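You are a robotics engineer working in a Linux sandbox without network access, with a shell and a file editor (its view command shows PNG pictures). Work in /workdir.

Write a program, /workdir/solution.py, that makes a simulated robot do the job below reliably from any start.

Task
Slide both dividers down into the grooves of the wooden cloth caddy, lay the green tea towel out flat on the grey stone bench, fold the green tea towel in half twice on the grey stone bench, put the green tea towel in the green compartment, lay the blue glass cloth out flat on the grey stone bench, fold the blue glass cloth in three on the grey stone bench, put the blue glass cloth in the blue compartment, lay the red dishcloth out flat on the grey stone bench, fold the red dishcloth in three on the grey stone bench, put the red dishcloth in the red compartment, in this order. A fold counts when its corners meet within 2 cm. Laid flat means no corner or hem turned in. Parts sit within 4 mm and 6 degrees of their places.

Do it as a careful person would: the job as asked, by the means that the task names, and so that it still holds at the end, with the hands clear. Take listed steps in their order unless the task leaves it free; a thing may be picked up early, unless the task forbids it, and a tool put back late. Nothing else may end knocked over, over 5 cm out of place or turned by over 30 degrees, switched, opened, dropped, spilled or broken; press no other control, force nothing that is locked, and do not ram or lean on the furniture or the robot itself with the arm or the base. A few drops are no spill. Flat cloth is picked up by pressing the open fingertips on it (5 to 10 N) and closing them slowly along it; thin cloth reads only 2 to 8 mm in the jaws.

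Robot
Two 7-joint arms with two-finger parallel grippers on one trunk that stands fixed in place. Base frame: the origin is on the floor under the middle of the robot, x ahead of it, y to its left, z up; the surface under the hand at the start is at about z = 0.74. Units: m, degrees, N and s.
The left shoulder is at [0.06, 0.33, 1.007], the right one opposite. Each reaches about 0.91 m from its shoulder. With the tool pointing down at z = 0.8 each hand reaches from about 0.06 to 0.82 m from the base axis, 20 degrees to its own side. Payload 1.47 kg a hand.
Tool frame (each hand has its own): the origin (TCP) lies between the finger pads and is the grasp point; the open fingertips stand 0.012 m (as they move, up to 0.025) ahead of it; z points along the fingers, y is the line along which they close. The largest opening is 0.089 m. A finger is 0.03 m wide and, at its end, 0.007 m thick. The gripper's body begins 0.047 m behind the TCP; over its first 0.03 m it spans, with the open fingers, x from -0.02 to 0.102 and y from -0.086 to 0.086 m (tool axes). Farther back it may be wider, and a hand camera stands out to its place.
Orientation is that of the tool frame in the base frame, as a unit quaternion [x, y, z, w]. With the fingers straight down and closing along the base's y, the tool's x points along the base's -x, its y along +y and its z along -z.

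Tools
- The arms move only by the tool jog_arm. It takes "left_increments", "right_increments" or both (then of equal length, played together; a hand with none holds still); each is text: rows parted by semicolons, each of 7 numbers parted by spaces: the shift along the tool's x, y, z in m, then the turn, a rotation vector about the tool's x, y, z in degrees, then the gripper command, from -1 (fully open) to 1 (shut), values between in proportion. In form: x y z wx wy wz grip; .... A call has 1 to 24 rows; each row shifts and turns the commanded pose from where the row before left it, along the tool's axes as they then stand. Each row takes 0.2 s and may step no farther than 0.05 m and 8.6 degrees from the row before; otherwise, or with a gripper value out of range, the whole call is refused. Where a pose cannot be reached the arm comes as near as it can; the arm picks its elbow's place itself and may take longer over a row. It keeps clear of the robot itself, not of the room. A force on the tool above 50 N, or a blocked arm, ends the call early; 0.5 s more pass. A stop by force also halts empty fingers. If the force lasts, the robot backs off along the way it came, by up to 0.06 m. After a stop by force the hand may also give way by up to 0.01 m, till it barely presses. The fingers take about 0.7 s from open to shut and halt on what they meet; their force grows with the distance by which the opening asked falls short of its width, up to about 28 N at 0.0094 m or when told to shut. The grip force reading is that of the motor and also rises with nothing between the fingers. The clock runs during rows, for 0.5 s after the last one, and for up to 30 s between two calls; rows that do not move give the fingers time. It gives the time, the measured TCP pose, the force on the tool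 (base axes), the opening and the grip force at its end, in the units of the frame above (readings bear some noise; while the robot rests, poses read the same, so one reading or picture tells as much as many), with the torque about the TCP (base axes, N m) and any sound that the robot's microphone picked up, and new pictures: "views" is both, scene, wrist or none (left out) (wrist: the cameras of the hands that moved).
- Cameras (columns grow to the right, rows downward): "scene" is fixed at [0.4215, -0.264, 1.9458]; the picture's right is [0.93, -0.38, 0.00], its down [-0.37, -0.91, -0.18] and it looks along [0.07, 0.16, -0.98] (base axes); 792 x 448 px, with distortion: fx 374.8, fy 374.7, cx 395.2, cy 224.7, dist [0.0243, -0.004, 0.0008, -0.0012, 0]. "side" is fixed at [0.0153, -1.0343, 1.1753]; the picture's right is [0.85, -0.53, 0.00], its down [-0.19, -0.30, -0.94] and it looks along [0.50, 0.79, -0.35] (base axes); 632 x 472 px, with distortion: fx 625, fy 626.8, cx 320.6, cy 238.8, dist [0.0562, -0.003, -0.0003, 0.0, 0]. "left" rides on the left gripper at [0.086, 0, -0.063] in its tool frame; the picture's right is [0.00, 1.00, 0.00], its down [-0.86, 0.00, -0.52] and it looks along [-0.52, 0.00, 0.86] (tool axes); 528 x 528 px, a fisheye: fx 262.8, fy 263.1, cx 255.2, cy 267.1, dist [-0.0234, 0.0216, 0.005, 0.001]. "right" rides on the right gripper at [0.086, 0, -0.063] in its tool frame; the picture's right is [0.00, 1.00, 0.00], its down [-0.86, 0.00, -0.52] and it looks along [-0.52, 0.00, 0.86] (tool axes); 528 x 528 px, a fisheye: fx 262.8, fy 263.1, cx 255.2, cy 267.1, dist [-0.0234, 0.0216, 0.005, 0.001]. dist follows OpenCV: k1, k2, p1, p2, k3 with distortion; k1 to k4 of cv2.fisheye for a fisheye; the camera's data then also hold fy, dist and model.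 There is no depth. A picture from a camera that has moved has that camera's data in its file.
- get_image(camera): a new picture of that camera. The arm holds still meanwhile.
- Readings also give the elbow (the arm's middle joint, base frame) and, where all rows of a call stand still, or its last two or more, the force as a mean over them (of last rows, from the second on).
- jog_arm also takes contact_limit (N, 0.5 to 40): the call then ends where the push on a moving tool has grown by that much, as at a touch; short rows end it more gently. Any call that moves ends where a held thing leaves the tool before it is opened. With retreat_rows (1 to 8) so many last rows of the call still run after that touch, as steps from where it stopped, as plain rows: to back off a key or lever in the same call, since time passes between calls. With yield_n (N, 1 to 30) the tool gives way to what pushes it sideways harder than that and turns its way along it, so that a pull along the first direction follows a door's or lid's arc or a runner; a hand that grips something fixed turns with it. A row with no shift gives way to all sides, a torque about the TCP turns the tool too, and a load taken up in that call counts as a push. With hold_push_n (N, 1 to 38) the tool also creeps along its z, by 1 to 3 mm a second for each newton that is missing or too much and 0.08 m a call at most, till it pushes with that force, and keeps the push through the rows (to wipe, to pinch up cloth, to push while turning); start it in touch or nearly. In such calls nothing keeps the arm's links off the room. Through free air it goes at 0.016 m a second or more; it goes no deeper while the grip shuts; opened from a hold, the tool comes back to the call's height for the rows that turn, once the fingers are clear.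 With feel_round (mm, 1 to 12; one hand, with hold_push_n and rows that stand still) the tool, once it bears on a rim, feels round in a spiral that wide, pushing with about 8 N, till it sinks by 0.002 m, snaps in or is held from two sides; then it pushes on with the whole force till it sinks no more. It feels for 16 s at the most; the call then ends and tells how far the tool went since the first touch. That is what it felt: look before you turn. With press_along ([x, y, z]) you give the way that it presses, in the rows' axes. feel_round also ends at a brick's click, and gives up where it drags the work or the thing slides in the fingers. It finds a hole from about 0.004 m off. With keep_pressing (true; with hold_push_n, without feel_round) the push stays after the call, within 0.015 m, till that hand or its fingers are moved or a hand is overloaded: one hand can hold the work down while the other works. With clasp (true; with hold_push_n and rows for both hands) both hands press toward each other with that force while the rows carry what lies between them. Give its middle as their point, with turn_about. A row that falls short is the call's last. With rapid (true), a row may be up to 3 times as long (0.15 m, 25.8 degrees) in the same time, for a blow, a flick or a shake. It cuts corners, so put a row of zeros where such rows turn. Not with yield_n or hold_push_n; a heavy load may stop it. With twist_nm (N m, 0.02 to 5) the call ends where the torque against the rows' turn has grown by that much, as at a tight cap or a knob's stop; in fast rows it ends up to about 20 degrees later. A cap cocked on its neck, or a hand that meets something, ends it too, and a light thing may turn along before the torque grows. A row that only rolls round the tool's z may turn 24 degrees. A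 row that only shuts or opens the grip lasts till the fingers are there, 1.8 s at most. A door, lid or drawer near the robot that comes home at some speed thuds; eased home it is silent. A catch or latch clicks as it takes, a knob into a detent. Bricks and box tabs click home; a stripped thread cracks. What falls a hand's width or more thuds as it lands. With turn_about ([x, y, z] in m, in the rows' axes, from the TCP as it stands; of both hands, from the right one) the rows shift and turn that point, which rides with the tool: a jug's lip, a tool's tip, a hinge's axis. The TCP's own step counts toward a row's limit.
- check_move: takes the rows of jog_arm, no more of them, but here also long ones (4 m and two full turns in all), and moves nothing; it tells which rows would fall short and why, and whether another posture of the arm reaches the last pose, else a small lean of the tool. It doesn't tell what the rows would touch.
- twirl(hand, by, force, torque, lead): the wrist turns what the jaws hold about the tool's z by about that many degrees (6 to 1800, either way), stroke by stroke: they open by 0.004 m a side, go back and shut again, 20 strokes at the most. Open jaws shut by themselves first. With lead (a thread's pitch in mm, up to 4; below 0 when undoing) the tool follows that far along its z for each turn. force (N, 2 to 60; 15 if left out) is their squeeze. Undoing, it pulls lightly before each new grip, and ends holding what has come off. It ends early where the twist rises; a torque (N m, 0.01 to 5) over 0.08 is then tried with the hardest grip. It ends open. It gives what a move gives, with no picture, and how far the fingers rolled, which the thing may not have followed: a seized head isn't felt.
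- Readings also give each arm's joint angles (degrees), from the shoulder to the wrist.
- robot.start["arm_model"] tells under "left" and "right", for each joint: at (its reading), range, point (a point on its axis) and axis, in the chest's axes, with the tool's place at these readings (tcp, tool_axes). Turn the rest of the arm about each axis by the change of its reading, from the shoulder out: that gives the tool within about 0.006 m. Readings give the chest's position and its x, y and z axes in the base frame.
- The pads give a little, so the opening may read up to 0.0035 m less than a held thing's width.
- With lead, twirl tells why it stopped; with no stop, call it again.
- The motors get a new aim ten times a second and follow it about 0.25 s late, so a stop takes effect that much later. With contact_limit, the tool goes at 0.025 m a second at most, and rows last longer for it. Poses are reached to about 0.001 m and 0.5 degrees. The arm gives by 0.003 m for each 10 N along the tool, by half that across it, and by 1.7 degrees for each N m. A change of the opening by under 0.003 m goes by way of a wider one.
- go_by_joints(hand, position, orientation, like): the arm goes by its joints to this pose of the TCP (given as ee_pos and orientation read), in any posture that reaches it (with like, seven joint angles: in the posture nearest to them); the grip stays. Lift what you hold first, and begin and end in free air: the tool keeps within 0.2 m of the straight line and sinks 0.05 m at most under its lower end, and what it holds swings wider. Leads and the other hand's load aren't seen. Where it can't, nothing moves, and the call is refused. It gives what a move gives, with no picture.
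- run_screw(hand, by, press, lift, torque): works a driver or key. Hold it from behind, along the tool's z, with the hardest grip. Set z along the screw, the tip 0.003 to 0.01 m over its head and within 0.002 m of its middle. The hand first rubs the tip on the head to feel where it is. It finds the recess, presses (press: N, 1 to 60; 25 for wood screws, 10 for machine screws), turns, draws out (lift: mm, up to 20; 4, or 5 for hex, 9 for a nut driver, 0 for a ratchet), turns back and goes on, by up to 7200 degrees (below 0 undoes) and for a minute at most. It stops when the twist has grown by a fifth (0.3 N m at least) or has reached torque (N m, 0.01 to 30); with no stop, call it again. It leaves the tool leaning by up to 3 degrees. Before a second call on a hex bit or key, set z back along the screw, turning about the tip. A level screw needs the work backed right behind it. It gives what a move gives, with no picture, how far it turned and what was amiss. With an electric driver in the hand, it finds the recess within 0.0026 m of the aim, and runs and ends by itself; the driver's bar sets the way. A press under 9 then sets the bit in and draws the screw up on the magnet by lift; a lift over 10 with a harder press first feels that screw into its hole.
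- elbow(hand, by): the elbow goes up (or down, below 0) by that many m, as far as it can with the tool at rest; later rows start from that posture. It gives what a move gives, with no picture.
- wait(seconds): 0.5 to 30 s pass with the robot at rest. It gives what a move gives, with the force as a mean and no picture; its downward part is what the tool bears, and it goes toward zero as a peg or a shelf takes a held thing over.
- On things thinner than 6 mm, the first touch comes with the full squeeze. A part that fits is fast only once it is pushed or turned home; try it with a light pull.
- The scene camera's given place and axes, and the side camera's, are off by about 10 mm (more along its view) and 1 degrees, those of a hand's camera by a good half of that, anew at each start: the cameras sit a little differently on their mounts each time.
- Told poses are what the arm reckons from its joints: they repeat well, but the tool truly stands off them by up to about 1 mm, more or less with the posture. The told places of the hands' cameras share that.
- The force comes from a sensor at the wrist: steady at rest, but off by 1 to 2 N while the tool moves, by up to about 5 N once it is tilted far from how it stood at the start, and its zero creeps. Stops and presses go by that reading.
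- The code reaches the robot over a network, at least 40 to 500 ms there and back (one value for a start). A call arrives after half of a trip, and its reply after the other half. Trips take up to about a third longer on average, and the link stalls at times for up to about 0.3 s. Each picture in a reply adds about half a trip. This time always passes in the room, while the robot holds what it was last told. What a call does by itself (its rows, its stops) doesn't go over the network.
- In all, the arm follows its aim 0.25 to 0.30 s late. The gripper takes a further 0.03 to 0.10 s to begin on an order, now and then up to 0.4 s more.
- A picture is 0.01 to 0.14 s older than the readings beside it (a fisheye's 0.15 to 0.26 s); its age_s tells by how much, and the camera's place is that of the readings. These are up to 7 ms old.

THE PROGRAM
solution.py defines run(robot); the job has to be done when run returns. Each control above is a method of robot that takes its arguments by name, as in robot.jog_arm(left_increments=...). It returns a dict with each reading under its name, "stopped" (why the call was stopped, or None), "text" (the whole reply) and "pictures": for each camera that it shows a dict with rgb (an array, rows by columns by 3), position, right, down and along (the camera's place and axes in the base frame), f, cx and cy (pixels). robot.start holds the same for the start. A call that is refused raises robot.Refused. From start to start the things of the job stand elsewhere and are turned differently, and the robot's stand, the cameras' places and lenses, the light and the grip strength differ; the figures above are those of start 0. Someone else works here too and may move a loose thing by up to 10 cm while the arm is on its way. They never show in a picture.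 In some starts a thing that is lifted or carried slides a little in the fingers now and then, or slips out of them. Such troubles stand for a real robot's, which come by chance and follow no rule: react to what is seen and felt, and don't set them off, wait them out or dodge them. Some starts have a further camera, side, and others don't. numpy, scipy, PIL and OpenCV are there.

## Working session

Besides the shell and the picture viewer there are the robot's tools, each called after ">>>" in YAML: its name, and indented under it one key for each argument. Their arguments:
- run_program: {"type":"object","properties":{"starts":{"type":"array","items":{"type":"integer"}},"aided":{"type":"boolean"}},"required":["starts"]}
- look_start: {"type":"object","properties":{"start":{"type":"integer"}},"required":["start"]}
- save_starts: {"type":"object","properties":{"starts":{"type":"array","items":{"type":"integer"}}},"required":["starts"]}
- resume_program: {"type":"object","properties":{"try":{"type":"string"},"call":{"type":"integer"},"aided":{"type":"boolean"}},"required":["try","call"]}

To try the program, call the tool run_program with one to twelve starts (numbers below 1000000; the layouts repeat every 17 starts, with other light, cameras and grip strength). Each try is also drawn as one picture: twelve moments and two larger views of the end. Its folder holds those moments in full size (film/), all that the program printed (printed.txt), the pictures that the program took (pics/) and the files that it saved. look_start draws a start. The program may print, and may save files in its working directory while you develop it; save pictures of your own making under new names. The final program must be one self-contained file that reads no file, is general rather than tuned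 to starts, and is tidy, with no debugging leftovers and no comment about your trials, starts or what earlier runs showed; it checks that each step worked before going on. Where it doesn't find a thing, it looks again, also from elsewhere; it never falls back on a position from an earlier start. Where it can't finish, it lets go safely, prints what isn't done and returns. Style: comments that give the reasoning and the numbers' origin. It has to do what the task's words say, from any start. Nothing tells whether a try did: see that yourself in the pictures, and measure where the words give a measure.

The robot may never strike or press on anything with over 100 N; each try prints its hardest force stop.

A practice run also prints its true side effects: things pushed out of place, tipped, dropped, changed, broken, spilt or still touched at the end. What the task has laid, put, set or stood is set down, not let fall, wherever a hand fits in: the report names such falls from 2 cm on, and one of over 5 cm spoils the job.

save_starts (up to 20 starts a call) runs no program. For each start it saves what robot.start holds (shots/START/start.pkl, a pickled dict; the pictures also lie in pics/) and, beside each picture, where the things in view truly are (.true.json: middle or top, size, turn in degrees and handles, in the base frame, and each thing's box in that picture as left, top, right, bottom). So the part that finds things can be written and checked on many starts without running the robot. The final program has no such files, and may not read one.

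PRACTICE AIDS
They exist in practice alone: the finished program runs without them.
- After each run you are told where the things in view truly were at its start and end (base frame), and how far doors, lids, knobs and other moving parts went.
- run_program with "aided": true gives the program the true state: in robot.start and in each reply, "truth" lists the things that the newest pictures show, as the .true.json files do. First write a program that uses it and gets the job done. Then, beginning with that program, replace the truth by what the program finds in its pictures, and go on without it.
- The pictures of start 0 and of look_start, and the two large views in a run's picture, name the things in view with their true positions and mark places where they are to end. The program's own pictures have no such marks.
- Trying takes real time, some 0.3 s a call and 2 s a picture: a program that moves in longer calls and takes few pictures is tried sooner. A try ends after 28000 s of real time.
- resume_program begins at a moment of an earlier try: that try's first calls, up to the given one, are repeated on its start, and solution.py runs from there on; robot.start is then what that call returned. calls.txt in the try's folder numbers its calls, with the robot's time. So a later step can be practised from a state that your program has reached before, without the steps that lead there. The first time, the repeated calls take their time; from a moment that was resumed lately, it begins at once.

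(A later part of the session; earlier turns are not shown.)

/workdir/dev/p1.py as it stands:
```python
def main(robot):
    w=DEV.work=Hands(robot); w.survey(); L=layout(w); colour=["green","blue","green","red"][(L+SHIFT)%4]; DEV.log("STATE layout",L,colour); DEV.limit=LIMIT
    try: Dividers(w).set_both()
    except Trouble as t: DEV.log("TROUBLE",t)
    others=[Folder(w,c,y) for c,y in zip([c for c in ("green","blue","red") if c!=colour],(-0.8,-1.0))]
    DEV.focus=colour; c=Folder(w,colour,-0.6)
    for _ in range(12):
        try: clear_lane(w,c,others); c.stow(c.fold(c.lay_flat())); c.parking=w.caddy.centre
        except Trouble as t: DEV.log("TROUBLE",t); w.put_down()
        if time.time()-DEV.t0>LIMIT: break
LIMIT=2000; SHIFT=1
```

```bash
cd /workdir/dev; wc -l src/*.py p1.py
```

```text
  326 src/a_motion.py
   90 src/b_vision.py
  226 src/c_caddy.py
  153 src/d_outline.py
  121 src/e_work.py
  118 src/f_dividers.py
  256 src/g_hands.py
  291 src/h_cloth.py
  155 src/i_fold.py
   14 src/j_job.py
   11 p1.py
 1761 total
```

```bash
cd /workdir/dev; cat src/a_motion.py src/e_work.py
```

```text
import re
import time

import cv2
import numpy as np
from scipy import ndimage
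from scipy.optimize import least_squares
from scipy.spatial.transform import Rotation

HANDS = ("left", "right")
OTHER = {"left": "right", "right": "left"}
SIDE = {"left": 1.0, "right": -1.0}
FULL_GAP = 0.089
EMPTY_GAP = 0.0008  # cloth reads 2 mm or more in the jaws
UPPER_ARM, FOREARM = 0.298, 0.351
BENCH_Z = 0.74
CORNERS = np.array([[-1, -1], [1, -1], [1, 1], [-1, 1]])
UP = np.array([0.0, 0.0, 1.0])


class Trouble(Exception):
    """A step went wrong in a way that calls for a new look and a new attempt."""


class NoRoom(Trouble):
    """A move was not begun, because an arm would have hit something."""


# ---------------------------------------------------------------- geometry

def norm(v):
    return float(np.linalg.norm(v))


def unit(v):
    return np.asarray(v, float) / max(norm(v), 1e-9)


def heading(deg):
    return np.array([np.cos(np.radians(deg)), np.sin(np.radians(deg))])


def bearing(v):
    return float(np.degrees(np.arctan2(v[1], v[0])))


def across(v):
    return np.array([-v[1], v[0]])


def wrap(deg, period=360.0):
    return (deg + period / 2) % period - period / 2


def at(xy, z):
    """Plan positions (one or many) lifted to the height z."""
    xy = np.asarray(xy, float)[..., :2]
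    return np.concatenate([xy, np.broadcast_to(z, xy.shape[:-1])[..., None]], axis=-1)


def turned(rotvec_deg):
    return cv2.Rodrigues(np.radians(np.asarray(rotvec_deg, float)))[0]


def tool_axes(yaw, lean=(0.0, 0.0)):
    """Fingers down, turned by yaw, then swung |lean| degrees toward the plan direction lean.

    The camera then looks toward heading(yaw) and the jaws close across that direction.
    """
    return turned([lean[1], -lean[0], 0]) @ turned([0, 0, yaw]) @ np.diag([-1.0, 1.0, -1.0])


def tip_length(gap):
    """Fingertips ahead of the TCP: an arc from 25 mm (shut) to 12 mm (open), per the data sheet."""
    return 0.025 - 0.013 * (gap / FULL_GAP) ** 2.6


class Pose:
    """Where a hand is or shall go. yaw is not wrapped, so that it also tells the way round."""

    def __init__(self, p, yaw, lean=(0.0, 0.0), gap=0.0):
        self.p, self.yaw = np.array(p, float), float(yaw)
        self.lean, self.gap = np.array(lean, float), float(gap)

    def but(self, **changes):
        return Pose(**{**vars(self), **changes})

    def shifted(self, by):
        return self.but(p=self.p + by)

    def opened(self, gap):
        return tip_pose(self.tip, self.yaw, self.lean, gap)

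    def toward(self, goal, part):
        return Pose(**{k: v + (vars(goal)[k] - v) * part for k, v in vars(self).items()})

    @property
    def axes(self):
        return tool_axes(self.yaw, self.lean)

    @property
    def tip(self):
        return self.p + self.axes[:, 2] * tip_length(self.gap)


def tip_pose(tip, yaw, lean=(0.0, 0.0), gap=0.0):
    """The pose that brings the point between the fingertips to tip."""
    return Pose(np.asarray(tip) - tool_axes(yaw, lean)[:, 2] * tip_length(gap), yaw, lean, gap)


# ---------------------------------------------------------------- arms

class Arms:
    """Turns poses in the base frame into rows of jog_arm, and keeps the newest readings."""

    def __init__(self, robot):
        self.robot, self.read = robot, robot.start
        chest = np.array(self.read["chest position"])
        model = robot.start["arm_model"]
        self.shoulder = {h: chest + model[h]["point"][0] for h in HANDS}
        # The arms are mirror images: their first and last joints count in opposite senses.
        self.sense = {h: model[h]["axis"][0][2] for h in HANDS}
        self.asked_gap = {h: FULL_GAP for h in HANDS}

    def gap(self, hand):
        return self.read[hand + "_finger_gap"]

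    def holds(self, hand):
        return self.asked_gap[hand] == 0 and self.gap(hand) > EMPTY_GAP

    def force(self, hand):
        return np.array(self.read[hand + "_contact_force"])

    def axes(self, hand):
        return Rotation.from_quat(self.read[hand + "_orientation"]).as_matrix()

    def pose(self, hand):
        p, axes = np.array(self.read[hand + "_ee_pos"]), self.axes(hand)
        lean = unit(axes[:2, 2]) * np.degrees(np.arctan2(norm(axes[:2, 2]), -axes[2, 2]))
        yaw = bearing(-(turned([lean[1], -lean[0], 0]).T @ axes)[:, 0])
        by_wrist = self.middle_yaw(hand, p) - self.sense[hand] * self.read[hand + "_joint angles"][6]
        return Pose(p, by_wrist + wrap(yaw - by_wrist), lean, self.asked_gap[hand])

    def middle_yaw(self, hand, p):
        """The yaw at which the last joint stands mid-range; it turns 175 degrees either way."""
        return bearing(np.asarray(p)[:2] - self.shoulder[hand][:2]) + 180

    def yaws(self, hand, p, yaw, period=180.0, slack=25.0):
        """All yaws equal to this one, up to period, that leave the last joint some slack."""
        middle = self.middle_yaw(hand, p)
        options = middle + wrap(yaw - middle, period) + period * np.arange(-2, 3)
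        return [float(y) for y in options if abs(y - middle) <= 175 - slack]

    def wrist(self, hand, pose):
        """By arm_model it lies 0.247 m behind the TCP and 0.076 m off the tool's axis, on the near side."""
        along = pose.axes[:, 2]
        behind = pose.p - 0.247 * along
        radial = unit(behind[:2] - self.shoulder[hand][:2])
        return behind - 0.076 * unit(np.cross(along, [-radial[1], radial[0], 0]))

    def stretch(self, hand, pose):
        """Distance from shoulder to wrist: 0.644 m when the arm is straight."""
        return norm(self.wrist(hand, pose) - self.shoulder[hand])

    def body(self, hand, pose):
        """Centres and radii of spheres that cover the hand and, with the elbow upright, the forearm."""
        finger, link = pose.gap / 2 + 0.005, 0.03 + 0.4 * pose.gap
        parts = np.array([[0, finger, 0, 0.017], [0, -finger, 0, 0.017], [0, link, -0.05, 0.022],
                          [0, -link, -0.05, 0.022], [0.086, 0, -0.066, 0.024], [-0.045, 0, -0.07, 0.022],
                          [0, 0.02, -0.1, 0.043], [0, -0.02, -0.1, 0.043], [0, 0, -0.16, 0.05], [0, 0, -0.235, 0.058]])
        wrist = self.wrist(hand, pose)
        out = wrist - self.shoulder[hand]
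        part = (UPPER_ARM ** 2 - FOREARM ** 2 + out @ out) / (2 * out @ out)
        rise = np.sqrt(max(UPPER_ARM ** 2 - part ** 2 * out @ out, 0))
        elbow = self.shoulder[hand] + part * out + rise * unit(UP - out * out[2] / (out @ out))
        return (np.vstack([pose.p + parts[:, :3] @ pose.axes.T, np.linspace(wrist, elbow, 5)]),
                np.r_[parts[:, 3], np.linspace(0.06, 0.08, 5)])

    def margins(self, poses):
        """The distances that the arms keep from each other and from the room, with these poses."""
        bodies = {h: self.body(h, poses.get(h) or self.pose(h)) for h in HANDS}
        (left, left_radii), (right, right_radii) = bodies.values()
        apart = np.linalg.norm(left[:, None] - right, axis=-1) - left_radii[:, None] - right_radii
        # The fingers, first in a body, are there to touch things.
        room = [self.room_around(bodies[h][0][2:]) - bodies[h][1][2:] for h in poses]
        return np.concatenate([apart.min(axis=0), *room, [self.elbow_room(h, bodies[h][0]) for h in poses]])

    def elbow_room(self, hand, body):
        """The elbow has its housing on one side, out to 0.115 m, and it wanders. Once the upper arm
        tips back past the vertical, the elbow gives way sideways rather than backward."""
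        wrist, elbow, shoulder = body[-5], body[-1], self.shoulder[hand]
        back = max((elbow - shoulder)[:2] @ heading(self.middle_yaw(hand, wrist)), 0)
        sideways = shoulder + [0, SIDE[hand] * 1.2 * back, UPPER_ARM]
        return float((self.room_around(np.array([elbow, sideways])) - [0.152, 0.12]).min())

    def clearance(self, poses):
        return float(self.margins(poses).min())

    def room_around(self, points):
        """How far each point is from what stands in the room."""
        raise NotImplementedError

    def mind_elbow(self):
        """Straight moves let the left elbow wander toward the wall, by some 6 mm a row. Near the
        wall it is raised upright again. Tells how many rows may pass before the next such check."""
        def spare():
            return self.room_around(np.array([self.read["left_elbow"]]))[0] - 0.135

        if spare() < 0.035 and self.read["left_elbow"][1] - self.body("left", self.pose("left"))[0][-1, 1] > 0.015:
            before = spare()  #DEV
            self.read = self.robot.elbow(hand="left", by=0.08)
            DEV.log("ELBOW", round(before, 3), round(spare(), 3))  #DEV
        return int(np.clip(spare() / 0.005, 6, 24))

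    def check_way(self, track):
        """The robot's own guard knows neither the room nor the cameras on the hands."""
        least = min(0.0, self.clearance(track[0]) - 0.003)
        if any(self.clearance(poses) < least for poses in track[1:]):
            DEV.log("NO ROOM", np.argmin([self.clearance(p) for p in track]), len(track), round(min(self.clearance(p) for p in track), 3), {h[0]: (p.p, round(p.yaw), p.lean.round()) for h, p in track[-1].items()})  #DEV
            raise NoRoom("there is no room for that move")

    def reaches(self, hand, pose):
        return 0.16 < self.stretch(hand, pose) < 0.632

    def within_reach(self, hand, pose):
        """The pose, leaning outward about the fingertips no more than the arm needs."""
        outward = heading(self.middle_yaw(hand, pose.p) - 180)
        for degrees in range(0, 56, 2):
            option = tip_pose(pose.tip, pose.yaw, pose.lean + outward * degrees, pose.gap)
            if self.stretch(hand, option) < 0.625:
                break
        return option

    def play(self, rows, **options):
        """rows: for each hand a list of (shift, turn, opening) in tool axes."""
        text = {h + "_increments": "; ".join(
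            " ".join(f"{v:.5f}" for v in (*shift, *turn, np.clip(1 - 2 * gap / FULL_GAP, -1, 1)))
            for shift, turn, gap in rows[h]) for h in rows}
        self.read = self.robot.jog_arm(**text, **options)
        for hand in rows:
            self.asked_gap[hand] = rows[hand][-1][2]
        return self.read["stopped"]

    def track(self, waypoints, speed):
        """Poses row by row, on straight lines from where the hands are through waypoints ({hand: Pose})."""
        hands = [h for h in HANDS if any(h in w for w in waypoints)]
        track = [{h: self.pose(h) for h in hands}]
        for waypoint in waypoints:
            start = track[-1]
            goal = {**start, **waypoint}
            # A row lasts 0.2 s and may hold 0.05 m and 8.6 degrees.
            count = max(max(norm(goal[h].p - start[h].p) / (0.2 * speed),
                            norm([goal[h].yaw - start[h].yaw, *(goal[h].lean - start[h].lean)]) / 8.0)
                        for h in hands)
            count = max(1, int(np.ceil(count)))
            track += [{h: start[h].toward(goal[h], (i + 1) / count) for h in hands} for i in range(count)]
        return track

    def eased(self, track):
        """The track with the same fingertips, but the wrists swung as far as reach and room demand."""
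        def posed(change):
            return {h: tip_pose(p.tip, p.yaw + c[0], p.lean + c[1:], p.gap)
                    for (h, p), c in zip(wanted.items(), change.reshape(-1, 3))}

        def faults(change):
            poses = posed(change)
            limits = [(self.stretch(h, p) - 0.618, 0.22 - self.stretch(h, p),
                       (abs(p.yaw - self.middle_yaw(h, p.p)) - 158) / 1000) for h, p in poses.items()]
            excess = np.maximum(np.r_[np.ravel(limits), 0.012 - self.margins(poses)], 0)
            return np.r_[excess / 0.003, change / 30, (change - before) / 40]

        out, before = track[:1], np.zeros(3 * len(track[0]))
        for wanted in track[1:]:
            if norm(faults(before)) > 0.01:
                before = least_squares(faults, before, method="lm", ftol=1e-3, max_nfev=60).x
            out.append(posed(before))
        return out

    def carry(self, *waypoints, speed=0.24, **options):
        """Like move, where only the fingertips' way matters."""
        return self.move(*self.eased(self.track(waypoints, 0.9 * speed))[1:], speed=speed, **options)

    def move(self, *waypoints, speed=0.24, **options):
        """Go through waypoints in straight lines. Tells whether a touch ended it."""
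        track = self.track(waypoints, speed)
        hands = list(track[0])
        self.check_way(track)
        while len(track) > 1:
            count = self.mind_elbow() if "left" in hands and not options else 24
            rows = {h: [(a[h].axes.T @ (b[h].p - a[h].p),
                         Rotation.from_matrix(a[h].axes.T @ b[h].axes).as_rotvec(degrees=True), b[h].gap)
                        for a, b in zip(track, track[1:count + 1])] for h in hands}
            loaded = [h for h in HANDS if self.holds(h)]
            stopped = self.play(rows, **options)
            if not stopped:
                track = track[count:]
            elif "left the tool" in stopped and all(self.gap(h) > EMPTY_GAP for h in loaded):
                # Fingers that merely rested on something set this stop off too, as they rise.
                track = self.track(track[int(re.search(r"row (\d+)", stopped + "row 1")[1]):], speed)
            elif "contact_limit" in options:
                return True
            else:
                raise Trouble(stopped)
        return False

    def go(self, hand, *poses, **options):
        return self.move(*({hand: pose} for pose in poses), **options)

    def set_gap(self, gaps):
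        self.play({h: [(np.zeros(3), np.zeros(3), gap)] for h, gap in gaps.items()})

    def swing(self, hand, pose):
        """Go there through free air and arrive with the elbow upright, where it clears the walls.
        Straight moves let the elbow wander, so every cycle of work holds one of these."""
        self.check_way([{hand: self.pose(hand).toward(pose, part)} for part in np.linspace(0, 1, 10)])
        middle, sense = self.middle_yaw(hand, pose.p), self.sense[hand]
        upright = [sense * (middle - 180), 10.0, 0.0, 100.0, 0.0, 80.0, sense * (middle - pose.yaw)]
        try:
            self.read = self.robot.go_by_joints(hand=hand, position=pose.p.tolist(), like=upright,
                                                orientation=Rotation.from_matrix(pose.axes).as_quat().tolist())
        except self.robot.Refused as e:  #DEV
            DEV.log("SWING REFUSED", e); self.go(hand, pose.but(gap=self.asked_gap[hand]))  #DEV
        except self.robot.Refused:
            self.go(hand, pose.but(gap=self.asked_gap[hand]))
        if self.read["stopped"]:
            raise Trouble(self.read["stopped"])
# ---------------------------------------------------------------- the workplace

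class Workplace(Arms):
    """The arms together with what is known of the room: bench, walls, caddy and camera mounts."""

    def __init__(self, robot):
        super().__init__(robot)
        self.mount = {camera: np.zeros(6) for camera in (*HANDS, "scene")}
        self.caddy = self.tray = None
        self.front, self.back, self.left_wall = -np.inf, np.inf, np.inf
        self.seated = []  # the grooves that hold a divider

    def room_around(self, points):
        room = np.min([self.back - points[:, 0], self.left_wall - points[:, 1], points[:, 2] - BENCH_Z], axis=0)
        return np.minimum(room, self.from_caddy(points)) if self.caddy else room

    def from_caddy(self, points):
        beyond = np.column_stack([np.abs(self.caddy.to_own(points)) - CADDY_HALF, points[:, 2] - CADDY_RIM])
        return np.linalg.norm(np.maximum(beyond, 0), axis=1)

    def free_floor(self, xy):
        """How far each plan position is from the caddy's walls and dividers, the tray and the bench's edge."""
        uv = self.caddy.to_own(xy)
        beyond = (np.abs(uv) - CADDY_HALF).max(axis=1)
        free = np.where(beyond > 0, beyond, np.minimum(-beyond - CADDY_WALL, np.abs(uv[:, 1:] - GROOVES).min(axis=1)))
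        if self.tray:
            free = np.minimum(free, (np.abs(self.tray.to_own(xy)) - TRAY_HALF).max(axis=1))
        return np.minimum(free, xy[:, 0] - self.front + 0.02)

    def picture(self, camera):
        # A fisheye's picture is up to 0.26 s older than its told place, so the hand rests that long.
        time.sleep(0.25)
        return balanced(self.robot.get_image(camera=camera)["pictures"][camera])

    def look(self, camera):
        return View(self.picture(camera), self.mount[camera])

    def viewpoint(self, hand, xy, height, yaw):
        """A pose that shows xy on the bench in the middle of the picture's free part. That lies about
        8 degrees ahead of the plumb line of the camera, which sits 0.086 m behind the fingers."""
        ahead = 0.086 - 0.14 * (height + 0.063)
        return self.within_reach(hand, Pose(at(xy + ahead * heading(yaw), BENCH_Z + height), yaw, gap=FULL_GAP))

    def rest(self, hand):
        """Out of the other hand's way, with the camera turned outward."""
        return Pose([0.40, 0.30 * SIDE[hand], 1.05], 180 + 80 * SIDE[hand], gap=self.asked_gap[hand])

    def rise(self, hand, z):
        pose = self.pose(hand)
        if pose.p[2] < z - 0.01:
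            self.go(hand, self.within_reach(hand, pose.but(p=at(pose.p, z))))

    def survey(self):
        """Find the caddy, and use it as a target to measure how both hand cameras really sit."""
        self.swing("right", self.rest("right"))
        bench_pictures = []
        for pose in (Pose([0.52, 0.2, 1.06], 90), Pose([0.5, 0.34, 1.06], 90, lean=(0, 20))):
            self.swing("left", pose)
            bench_pictures.append(self.picture("left"))
        for _ in range(4):
            if self.calibrate_right():
                break
        else:
            raise Trouble("the caddy was not found")
        for _ in range(3):
            if self.calibrate_left():
                break
        self.front, self.back, self.left_wall = bench_limits(*(View(p, self.mount["left"]) for p in bench_pictures))
        DEV.log("bench", self.front, self.back, self.left_wall)  #DEV

    def calibrate_right(self):
        self.swing("right", self.rest("right"))
        caddy = spot_caddy(self.look("right")) or spot_caddy(self.look("scene"))
        if caddy is None:
            return False
        # Turning the hand tells the camera's offset from the caddy's place, and shifting it tells
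        # the camera's turn from the caddy's.
        pictures = []
        for turn, offset, height in ((-90, (0.05, 0.07), 0.27), (0, (-0.10, 0.0), 0.2), (90, (0.03, -0.08), 0.15)):
            target = caddy.centre + offset
            self.swing("right", self.viewpoint("right", target, height, self.middle_yaw("right", target) + turn))
            pictures.append(self.picture("right"))
        spotted = [spot_caddy(View(p), caddy) for p in pictures]
        if None in spotted:
            return False
        # A first guess: the place at which the caddy shows is its own, less the camera's offset.
        effect = np.vstack([np.hstack([np.eye(2), -View(p).axes[:2, :2]]) for p in pictures])
        shown = np.concatenate([s.centre for s in spotted])
        guess = np.linalg.lstsq(effect, shown, rcond=None)[0]
        if np.abs(effect @ guess - shown).max() > 0.015:
            return False  # it was moved between two pictures
        fit = fit_caddy(pictures, Frame(*guess[:2], spotted[1].yaw), np.r_[0.7 * guess[2:], np.zeros(4)], ("caddy", "mount"))
        if fit:
            self.caddy, self.mount["right"] = fit
        return bool(fit)

    def calibrate_left(self):
        self.swing("right", self.viewpoint("right", self.caddy.centre * [0.85, 1] - [0, 0.17], 0.25, 100))
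        pictures = []
        for yaw, offset, height in ((265, (-0.04, 0.16), 0.27), (180, (-0.08, 0.15), 0.2)):
            self.swing("left", self.viewpoint("left", self.caddy.centre + offset, height, yaw))
            pictures.append(self.picture("left"))
        self.swing("left", self.rest("left"))
        self.go("right", self.viewpoint("right", self.caddy.centre, 0.25, 100))
        before = self.caddy
        if not self.see_caddy(self.picture("right")) or self.caddy.apart(before) > 0.003:
            return False
        fit = fit_caddy(pictures, self.caddy, np.zeros(6), ("mount",))
        if fit:
            self.mount["left"] = fit[1]
        return bool(fit)

    def see_caddy(self, picture):
        """Check the caddy's place in a picture of the right hand, and follow it if it was moved."""
        rough = spot_caddy(View(picture, self.mount["right"]), self.caddy)
        fit = rough and fit_caddy([picture], rough, self.mount["right"], ("caddy",), walls=self.seated)
        if fit:
            self.caddy = fit[0]
        elif rough and rough.apart(self.caddy) > 0.012:
            self.caddy = rough
        return bool(fit)
```

```bash
cd /workdir/dev; cat src/g_hands.py
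```

```text
# ---------------------------------------------------------------- handling cloth

PITCHES = (0, -10, 10, -20, 20, -30, -40)  # the other way the camera would soon reach the bench
FIRM_GAP = 0.0017  # less in the jaws is a shred of hem, which will slip out
TIP_EDGE = 0.011  # half the width of a fingertip


class Hold:
    """Where to pinch: the spot, the bearing of the ridge that the jaws raise, and their opening.
    way is a shift along the bench for which the hand must have room too."""

    def __init__(self, xy, ridge, gap=0.04, leeway=22, floor=BENCH_Z, way=None):
        self.xy, self.ridge, self.gap, self.leeway, self.floor = np.array(xy, float), ridge, gap, leeway, floor
        self.stations = [np.zeros(3)] if way is None else [np.zeros(3), at(way, 0)]


def corner_hold(tip, leeway=22):
    """A ridge along the bisector can be smoothed out again, whereas one across it leaves a dog's ear."""
    return Hold(tip.xy - 0.024 * heading(tip.outward), tip.outward, leeway=leeway)


def resting(xy, yaw, pitch, gap, floor=BENCH_Z):
    """Both fingertips on the floor. Pitched, they touch with their edges on the wrist's side."""
    return tip_pose(at(xy, floor + TIP_EDGE * abs(np.sin(np.radians(pitch)))), yaw, pitch * heading(yaw), gap)


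def aloft(xy, height, yaw, lean=(0.0, 0.0)):
    """Shut fingertips at this height over the bench."""
    return tip_pose(at(xy, BENCH_Z + height), yaw, lean)


class Hands(Workplace):
    """The moves with which cloth is looked at, picked up and put down."""

    def __init__(self, robot):
        super().__init__(robot)
        self.gathered = {}  # how much cloth each hand's last pinch drew together

    def lane_right(self):
        """The lane is the free bench that both hands reach: from this y, beside the caddy, to the wall."""
        return float(self.caddy.to_base(CADDY_HALF * CORNERS)[:, 1].max())

    def lane_middle(self, width):
        """The best y for the middle of something this wide: as near to the robot's middle as there is room."""
        least, most = self.lane_right() + 0.05 + width / 2, self.left_wall - 0.07 - width / 2
        return max(least, 0.03) if least < most else (least + most) / 2

    def travel(self, goals, *then):
        """Bring empty hands to their goals by the first way that has room."""
        now = {h: self.pose(h) for h in goals}

        def raised(poses, apart):
            out = {}
            for h, pose in poses.items():
                p = [min(pose.p[0], self.back - 0.13), min(pose.p[1] + SIDE[h] * apart, self.left_wall - 0.13), max(pose.p[2], 0.9)]
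                out[h] = self.within_reach(h, pose.but(p=p, lean=(0, 0)))
            return out

        ways = [[], [raised(goals, 0.06)], [raised(now, 0.06), raised(goals, 0.06)], [raised(now, 0.2), raised(goals, 0.2)],
                [raised(now, 0.35), raised(goals, 0.35)]]
        for way in ways[:-1]:
            try:
                return self.move(*self.eased(self.track([*way, goals], 0.22))[1:-1], goals, *then)
            except NoRoom:
                pass
        return self.move(*ways[-1], goals, *then)

    def straighten(self):
        for hand in HANDS:
            pose = self.pose(hand)
            if norm(self.body(hand, pose)[0][-1] - self.read[hand + "_elbow"]) > 0.035 or abs(self.read[hand + "_joint angles"][2]) > 25:
                self.swing(hand, pose)

    def aside(self, hand, xy):
        """Where a hand waits while the other one works at xy."""
        if hand == "right":
            return Pose([0.42, min(xy[1] - 0.42, -0.25), 0.98], 170, gap=0.04)
        if xy[1] < self.left_wall - 0.42:
            return Pose([0.49, self.left_wall - 0.13, 1.03], 265, gap=0.04)
        return Pose([0.41, self.left_wall - 0.13, 1.3], 255, gap=0.04)

    def look_down(self, xy, height=0.31):
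        """A view of the bench around xy from the left hand, with the right one drawn aside."""
        xy = np.clip(xy, [0.48, -0.2], [self.back - 0.14, self.left_wall - 0.1])
        self.travel({"left": self.viewpoint("left", xy, height, 270), "right": self.aside("right", xy)})
        self.straighten()
        return self.look("left")

    def lane_views(self):
        return [self.look_down([self.front + 0.28, y], 0.38) for y in (self.lane_right() + 0.15, self.left_wall - 0.16)]

    def look_right(self, xy, height=0.3):
        """A view of the bench around xy from the right hand, beyond the lane."""
        self.travel({"left": self.aside("left", [0, min(xy[1], -0.1)])})
        self.rise("right", 0.92)
        self.swing("right", self.viewpoint("right", xy, height, self.middle_yaw("right", xy) - 30))
        return self.look("right")

    def pinch_poses(self, hand, hold):
        """(cost, pose) of the ways in which a hand can take a hold, best first. The hand may only
        pitch about the closing line, since both fingertips have to bear on the bench."""
        options = []
        for twist in (t for t in (0, 22, -22, 45, -45, 68, -68, 90) if abs(t) <= hold.leeway):
            for yaw in self.yaws(hand, hold.xy, hold.ridge + twist, slack=17):
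                for pitch in PITCHES:
                    pose = resting(hold.xy + TIP_EDGE * np.sign(pitch) * heading(yaw), yaw, pitch, hold.gap, hold.floor)
                    if all(self.reaches(hand, pose.shifted(by + UP * 0.06)) and self.fits(hand, pose.shifted(by), hold.floor > BENCH_Z)
                           for by in hold.stations):
                        cost = (twist / 40) ** 2 + abs(pitch) / 12 + (abs(yaw - self.middle_yaw(hand, hold.xy)) / 170) ** 3
                        options.append((cost, pose))
        return sorted(options, key=lambda option: option[0])

    def fits(self, hand, pose, in_caddy=False):
        """Whether a hand on the bench keeps off the walls and the caddy."""
        centres, radii = self.body(hand, pose)
        room = np.r_[self.from_caddy(centres[:2]) + in_caddy, self.room_around(centres[2:])]
        return min((room - radii).min(), self.elbow_room(hand, centres)) > 0.004

    def pair_plan(self, holds, extra_cost=lambda hand, pose: 0.0):
        """(cost, poses) of the cheapest way to take {hand: Hold} with room between the hands, or None."""
        options = {h: sorted(((c + extra_cost(h, p), p) for c, p in self.pinch_poses(h, holds[h])), key=lambda x: x[0])[:20] for h in HANDS}
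        pairs = sorted(((a + b, {"left": p, "right": q}) for a, p in options["left"] for b, q in options["right"]), key=lambda x: x[0])
        return next(((cost, poses) for cost, poses in pairs[:120]
                     if all(self.clearance({h: p.shifted(UP * z) for h, p in poses.items()}) > 0.004 for z in (0, 0.06))), None)

    def touch_down(self, poses, newtons, rows=4):
        if any(self.holds(h) for h in poses):
            self.set_gap({h: p.gap for h, p in poses.items()})
        self.travel(*({h: p.shifted(UP * z) for h, p in poses.items()} for z in (0.06, 0.025, 0.012, 0.006)))
        self.press({h: [p.gap] * rows for h, p in poses.items()}, newtons)

    def close_on(self, hands, newtons, still=None):
        """Close the fingers slowly along the cloth that they bear on."""
        gaps = {h: self.asked_gap[h] for h in hands}
        steps = int(min(gaps.values()) / 0.0036)  # steps under 3 mm would go by way of a wider opening
        # Rubbing on the bench can halt the fingers, and they then squeeze only 9.4 mm farther.
        # So the order to shut comes when they are all but there, and again if they still end slack.
        self.press({h: [*np.linspace(gap, 0.004, steps)[1:], 0] for h, gap in gaps.items()}, newtons, still)
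        first = {h: (self.gap(h), self.read[h + "_finger_force"]) for h in hands}  #DEV
        slack = [h for h in hands if self.holds(h) and self.read[h + "_finger_force"] < 15]
        if slack:
            self.press({h: [self.gap(h) + 0.002, 0] for h in slack}, 3)
        DEV.log("PINCH", newtons, " ".join(f"{h[0]} {gaps[h]*1000:.0f} p{norm(self.pose(h).lean):.0f} {first[h][0]*1000:.1f}/{first[h][1]:.0f} ={self.gap(h)*1000:.1f}" for h in hands))  #DEV
        self.gathered.update(gaps)

    def pinch(self, poses, still=None):
        """Press the open fingertips on the cloth and close them, wider each time that they miss."""
        for least in (FIRM_GAP, FIRM_GAP, EMPTY_GAP):
            self.touch_down(poses, 8)
            self.close_on(poses, 8, still)
            poses = {h: p.opened(p.gap + 0.008) for h, p in poses.items() if self.gap(h) < least}
            if not poses:
                return
        raise Trouble("the fingers did not catch the cloth")

    def pinch_layers(self, poses, layers):
        """Pinch through folded cloth. A lower layer that lies very flat tends to stay down, which
        shows in the jaws. Each pinch loosens it a little, so smoothing out and repeating helps."""
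        for attempt in range(5):
            wide = {h: p.opened(0.075) for h, p in poses.items()}
            if DEV.pick("hump", (0, 1)) and all(self.fits(h, p) for h, p in wide.items()) and self.clearance(wide) > 0.004:
                self.touch_down(wide, 12)
                self.press({h: np.linspace(0.071, 0.059, 4) for h in poses}, 12)
            self.touch_down(poses, 12)
            self.close_on(poses, 12)
            DEV.pinched(self, poses, layers, attempt)  #DEV
            # A doubled layer reads 1.7 to 2.4 mm; much more is a crumple.
            poses = {h: p for h, p in poses.items() if not 0.00165 * layers < self.gap(h) < 0.003 * layers + 0.002}
            if not poses:
                return
            self.smooth_off(poses, beyond=0.003)
        raise Trouble("the fingers did not catch all layers")

    def press(self, gaps, newtons, still=None):
        """Bear on the bench while the fingers go through these openings. With still ({hand: plan direction})
        a hand moves along, so that the cloth stays where it is on that side of it."""
        rows = {}
        for hand in gaps:
            pose = self.pose(hand)
            side = at(still[hand] if still else (0, 0), 0)
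            drift = -0.5 * abs(pose.axes[:, 1] @ unit(side)) * pose.axes.T @ side
            rows[hand] = [(drift * change, np.zeros(3), gap) for gap, change in zip(gaps[hand], np.diff([pose.gap, *gaps[hand]]))]
            rows[hand][-1] = (np.zeros(3), *rows[hand][-1][1:])  # a row without a shift waits for the fingers
        self.play(rows, hold_push_n=newtons)

    def slide_plan(self, hand, hold, stations):
        """(cost, poses) of the most upright way for a hand from a hold through stations, or None."""
        marks = np.array([[*hold.xy, 0.0]] + [[*xy, turn] for xy, turn in stations])
        way = np.vstack([marks[:1]] + [np.linspace(a, b, int(norm((b - a) / [0.04, 0.04, 15])) + 2)[1:] for a, b in zip(marks, marks[1:])])
        plans = []
        for yaw in (y for t in range(-75, 91, 15) if abs(t) <= hold.leeway for y in self.yaws(hand, hold.xy, hold.ridge + t, slack=15)):
            roll = max(abs(yaw + mark[2] - self.middle_yaw(hand, mark)) for mark in way)
            poses = []
            for mark in way if roll < 160 else ():
                options = (resting(mark[:2], yaw + mark[2], pitch, hold.gap) for pitch in PITCHES)
                poses.append(next((p for p in options if self.reaches(hand, p.shifted(UP * 0.06)) and self.fits(hand, p)
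                                   and self.fits(hand, p.shifted(UP * 0.06))), None))
                if poses[-1] is None:
                    break
            if poses and poses[-1]:
                plans.append((max(norm(p.lean) for p in poses) / 12 + (roll / 170) ** 3, poses))
        return min(plans, key=lambda plan: plan[0], default=None)

    def slide(self, hold, *stations):
        """Push a cloth about on the bench: a station is where the held spot shall go, and its turn so far.
        Cloth grips cloth better than stone, so all of it follows, folds and all."""
        plans = [(*plan, hand) for hand in HANDS for plan in [self.slide_plan(hand, hold, stations)] if plan]
        if not plans:
            raise NoRoom("no hand can slide it there")
        _, poses, hand = min(plans, key=lambda plan: plan[0])
        nearest = min((p.p for p in poses), key=lambda p: SIDE[hand] * p[1])
        self.travel({OTHER[hand]: self.aside(OTHER[hand], nearest)})
        self.touch_down({hand: poses[0]}, 5)
        sunk = self.pose(hand).p - poses[0].p
        self.go(hand, *(p.shifted(sunk) for p in poses[1:]), speed=0.12, hold_push_n=5)
        self.back_off([hand])

    def check_hold(self, hands):
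        if not all(self.holds(h) for h in hands):
            raise Trouble("the cloth has left the fingers")

    def let_go(self, hands, gap=0.04):
        self.set_gap({h: gap for h in hands})
        self.back_off(hands)

    def smooth_off(self, hands, still=None, beyond=0.016):
        """Undo a pinch: the cloth keeps its creases unless the fingers rub them out as they open."""
        self.press({h: [0] * 4 + [*np.linspace(0, self.gathered[h] + beyond, 9)] for h in hands}, 4, still)
        self.back_off(hands)

    def back_off(self, hands):
        self.carry({h: self.pose(h).shifted(UP * 0.07) for h in hands}, speed=0.15)

    def trail(self, poses_at, length, start, end):
        """Lay down what hangs by this length over start, drawing it to end.

        The way down is flattest where the foot lands, so that the foot is dragged out and not run over.
        """
        along = unit(end - start)
        way = [(start + 0.02 * along, length), (start + 0.11 * along, length - 0.045), (end - 0.04 * along, 0.02), (end, 0.004)]
        self.carry(*(poses_at(xy, height) for xy, height in way), speed=0.18)

    def put_down(self):
        """After a mishap: set down whatever is in the fingers, well inside the bench's edges."""
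        for hand in HANDS:
            if self.asked_gap[hand] == 0 and not self.holds(hand):
                self.set_gap({hand: 0.04})
        now = {h: self.pose(h) for h in HANDS if self.holds(h)}
        if not now:
            return
        tips = np.array([pose.tip for pose in now.values()])
        if tips[:, 2].max() > BENCH_Z + 0.02:
            inward = np.maximum([self.front + 0.16, self.lane_right() + 0.06] - tips[:, :2].min(axis=0), 0)
            self.carry({h: p.shifted(at(inward, 0)) for h, p in now.items()},
                       {h: aloft(p.tip[:2] + inward, 0.01, p.yaw) for h, p in now.items()}, speed=0.15)
        self.smooth_off(now)
```

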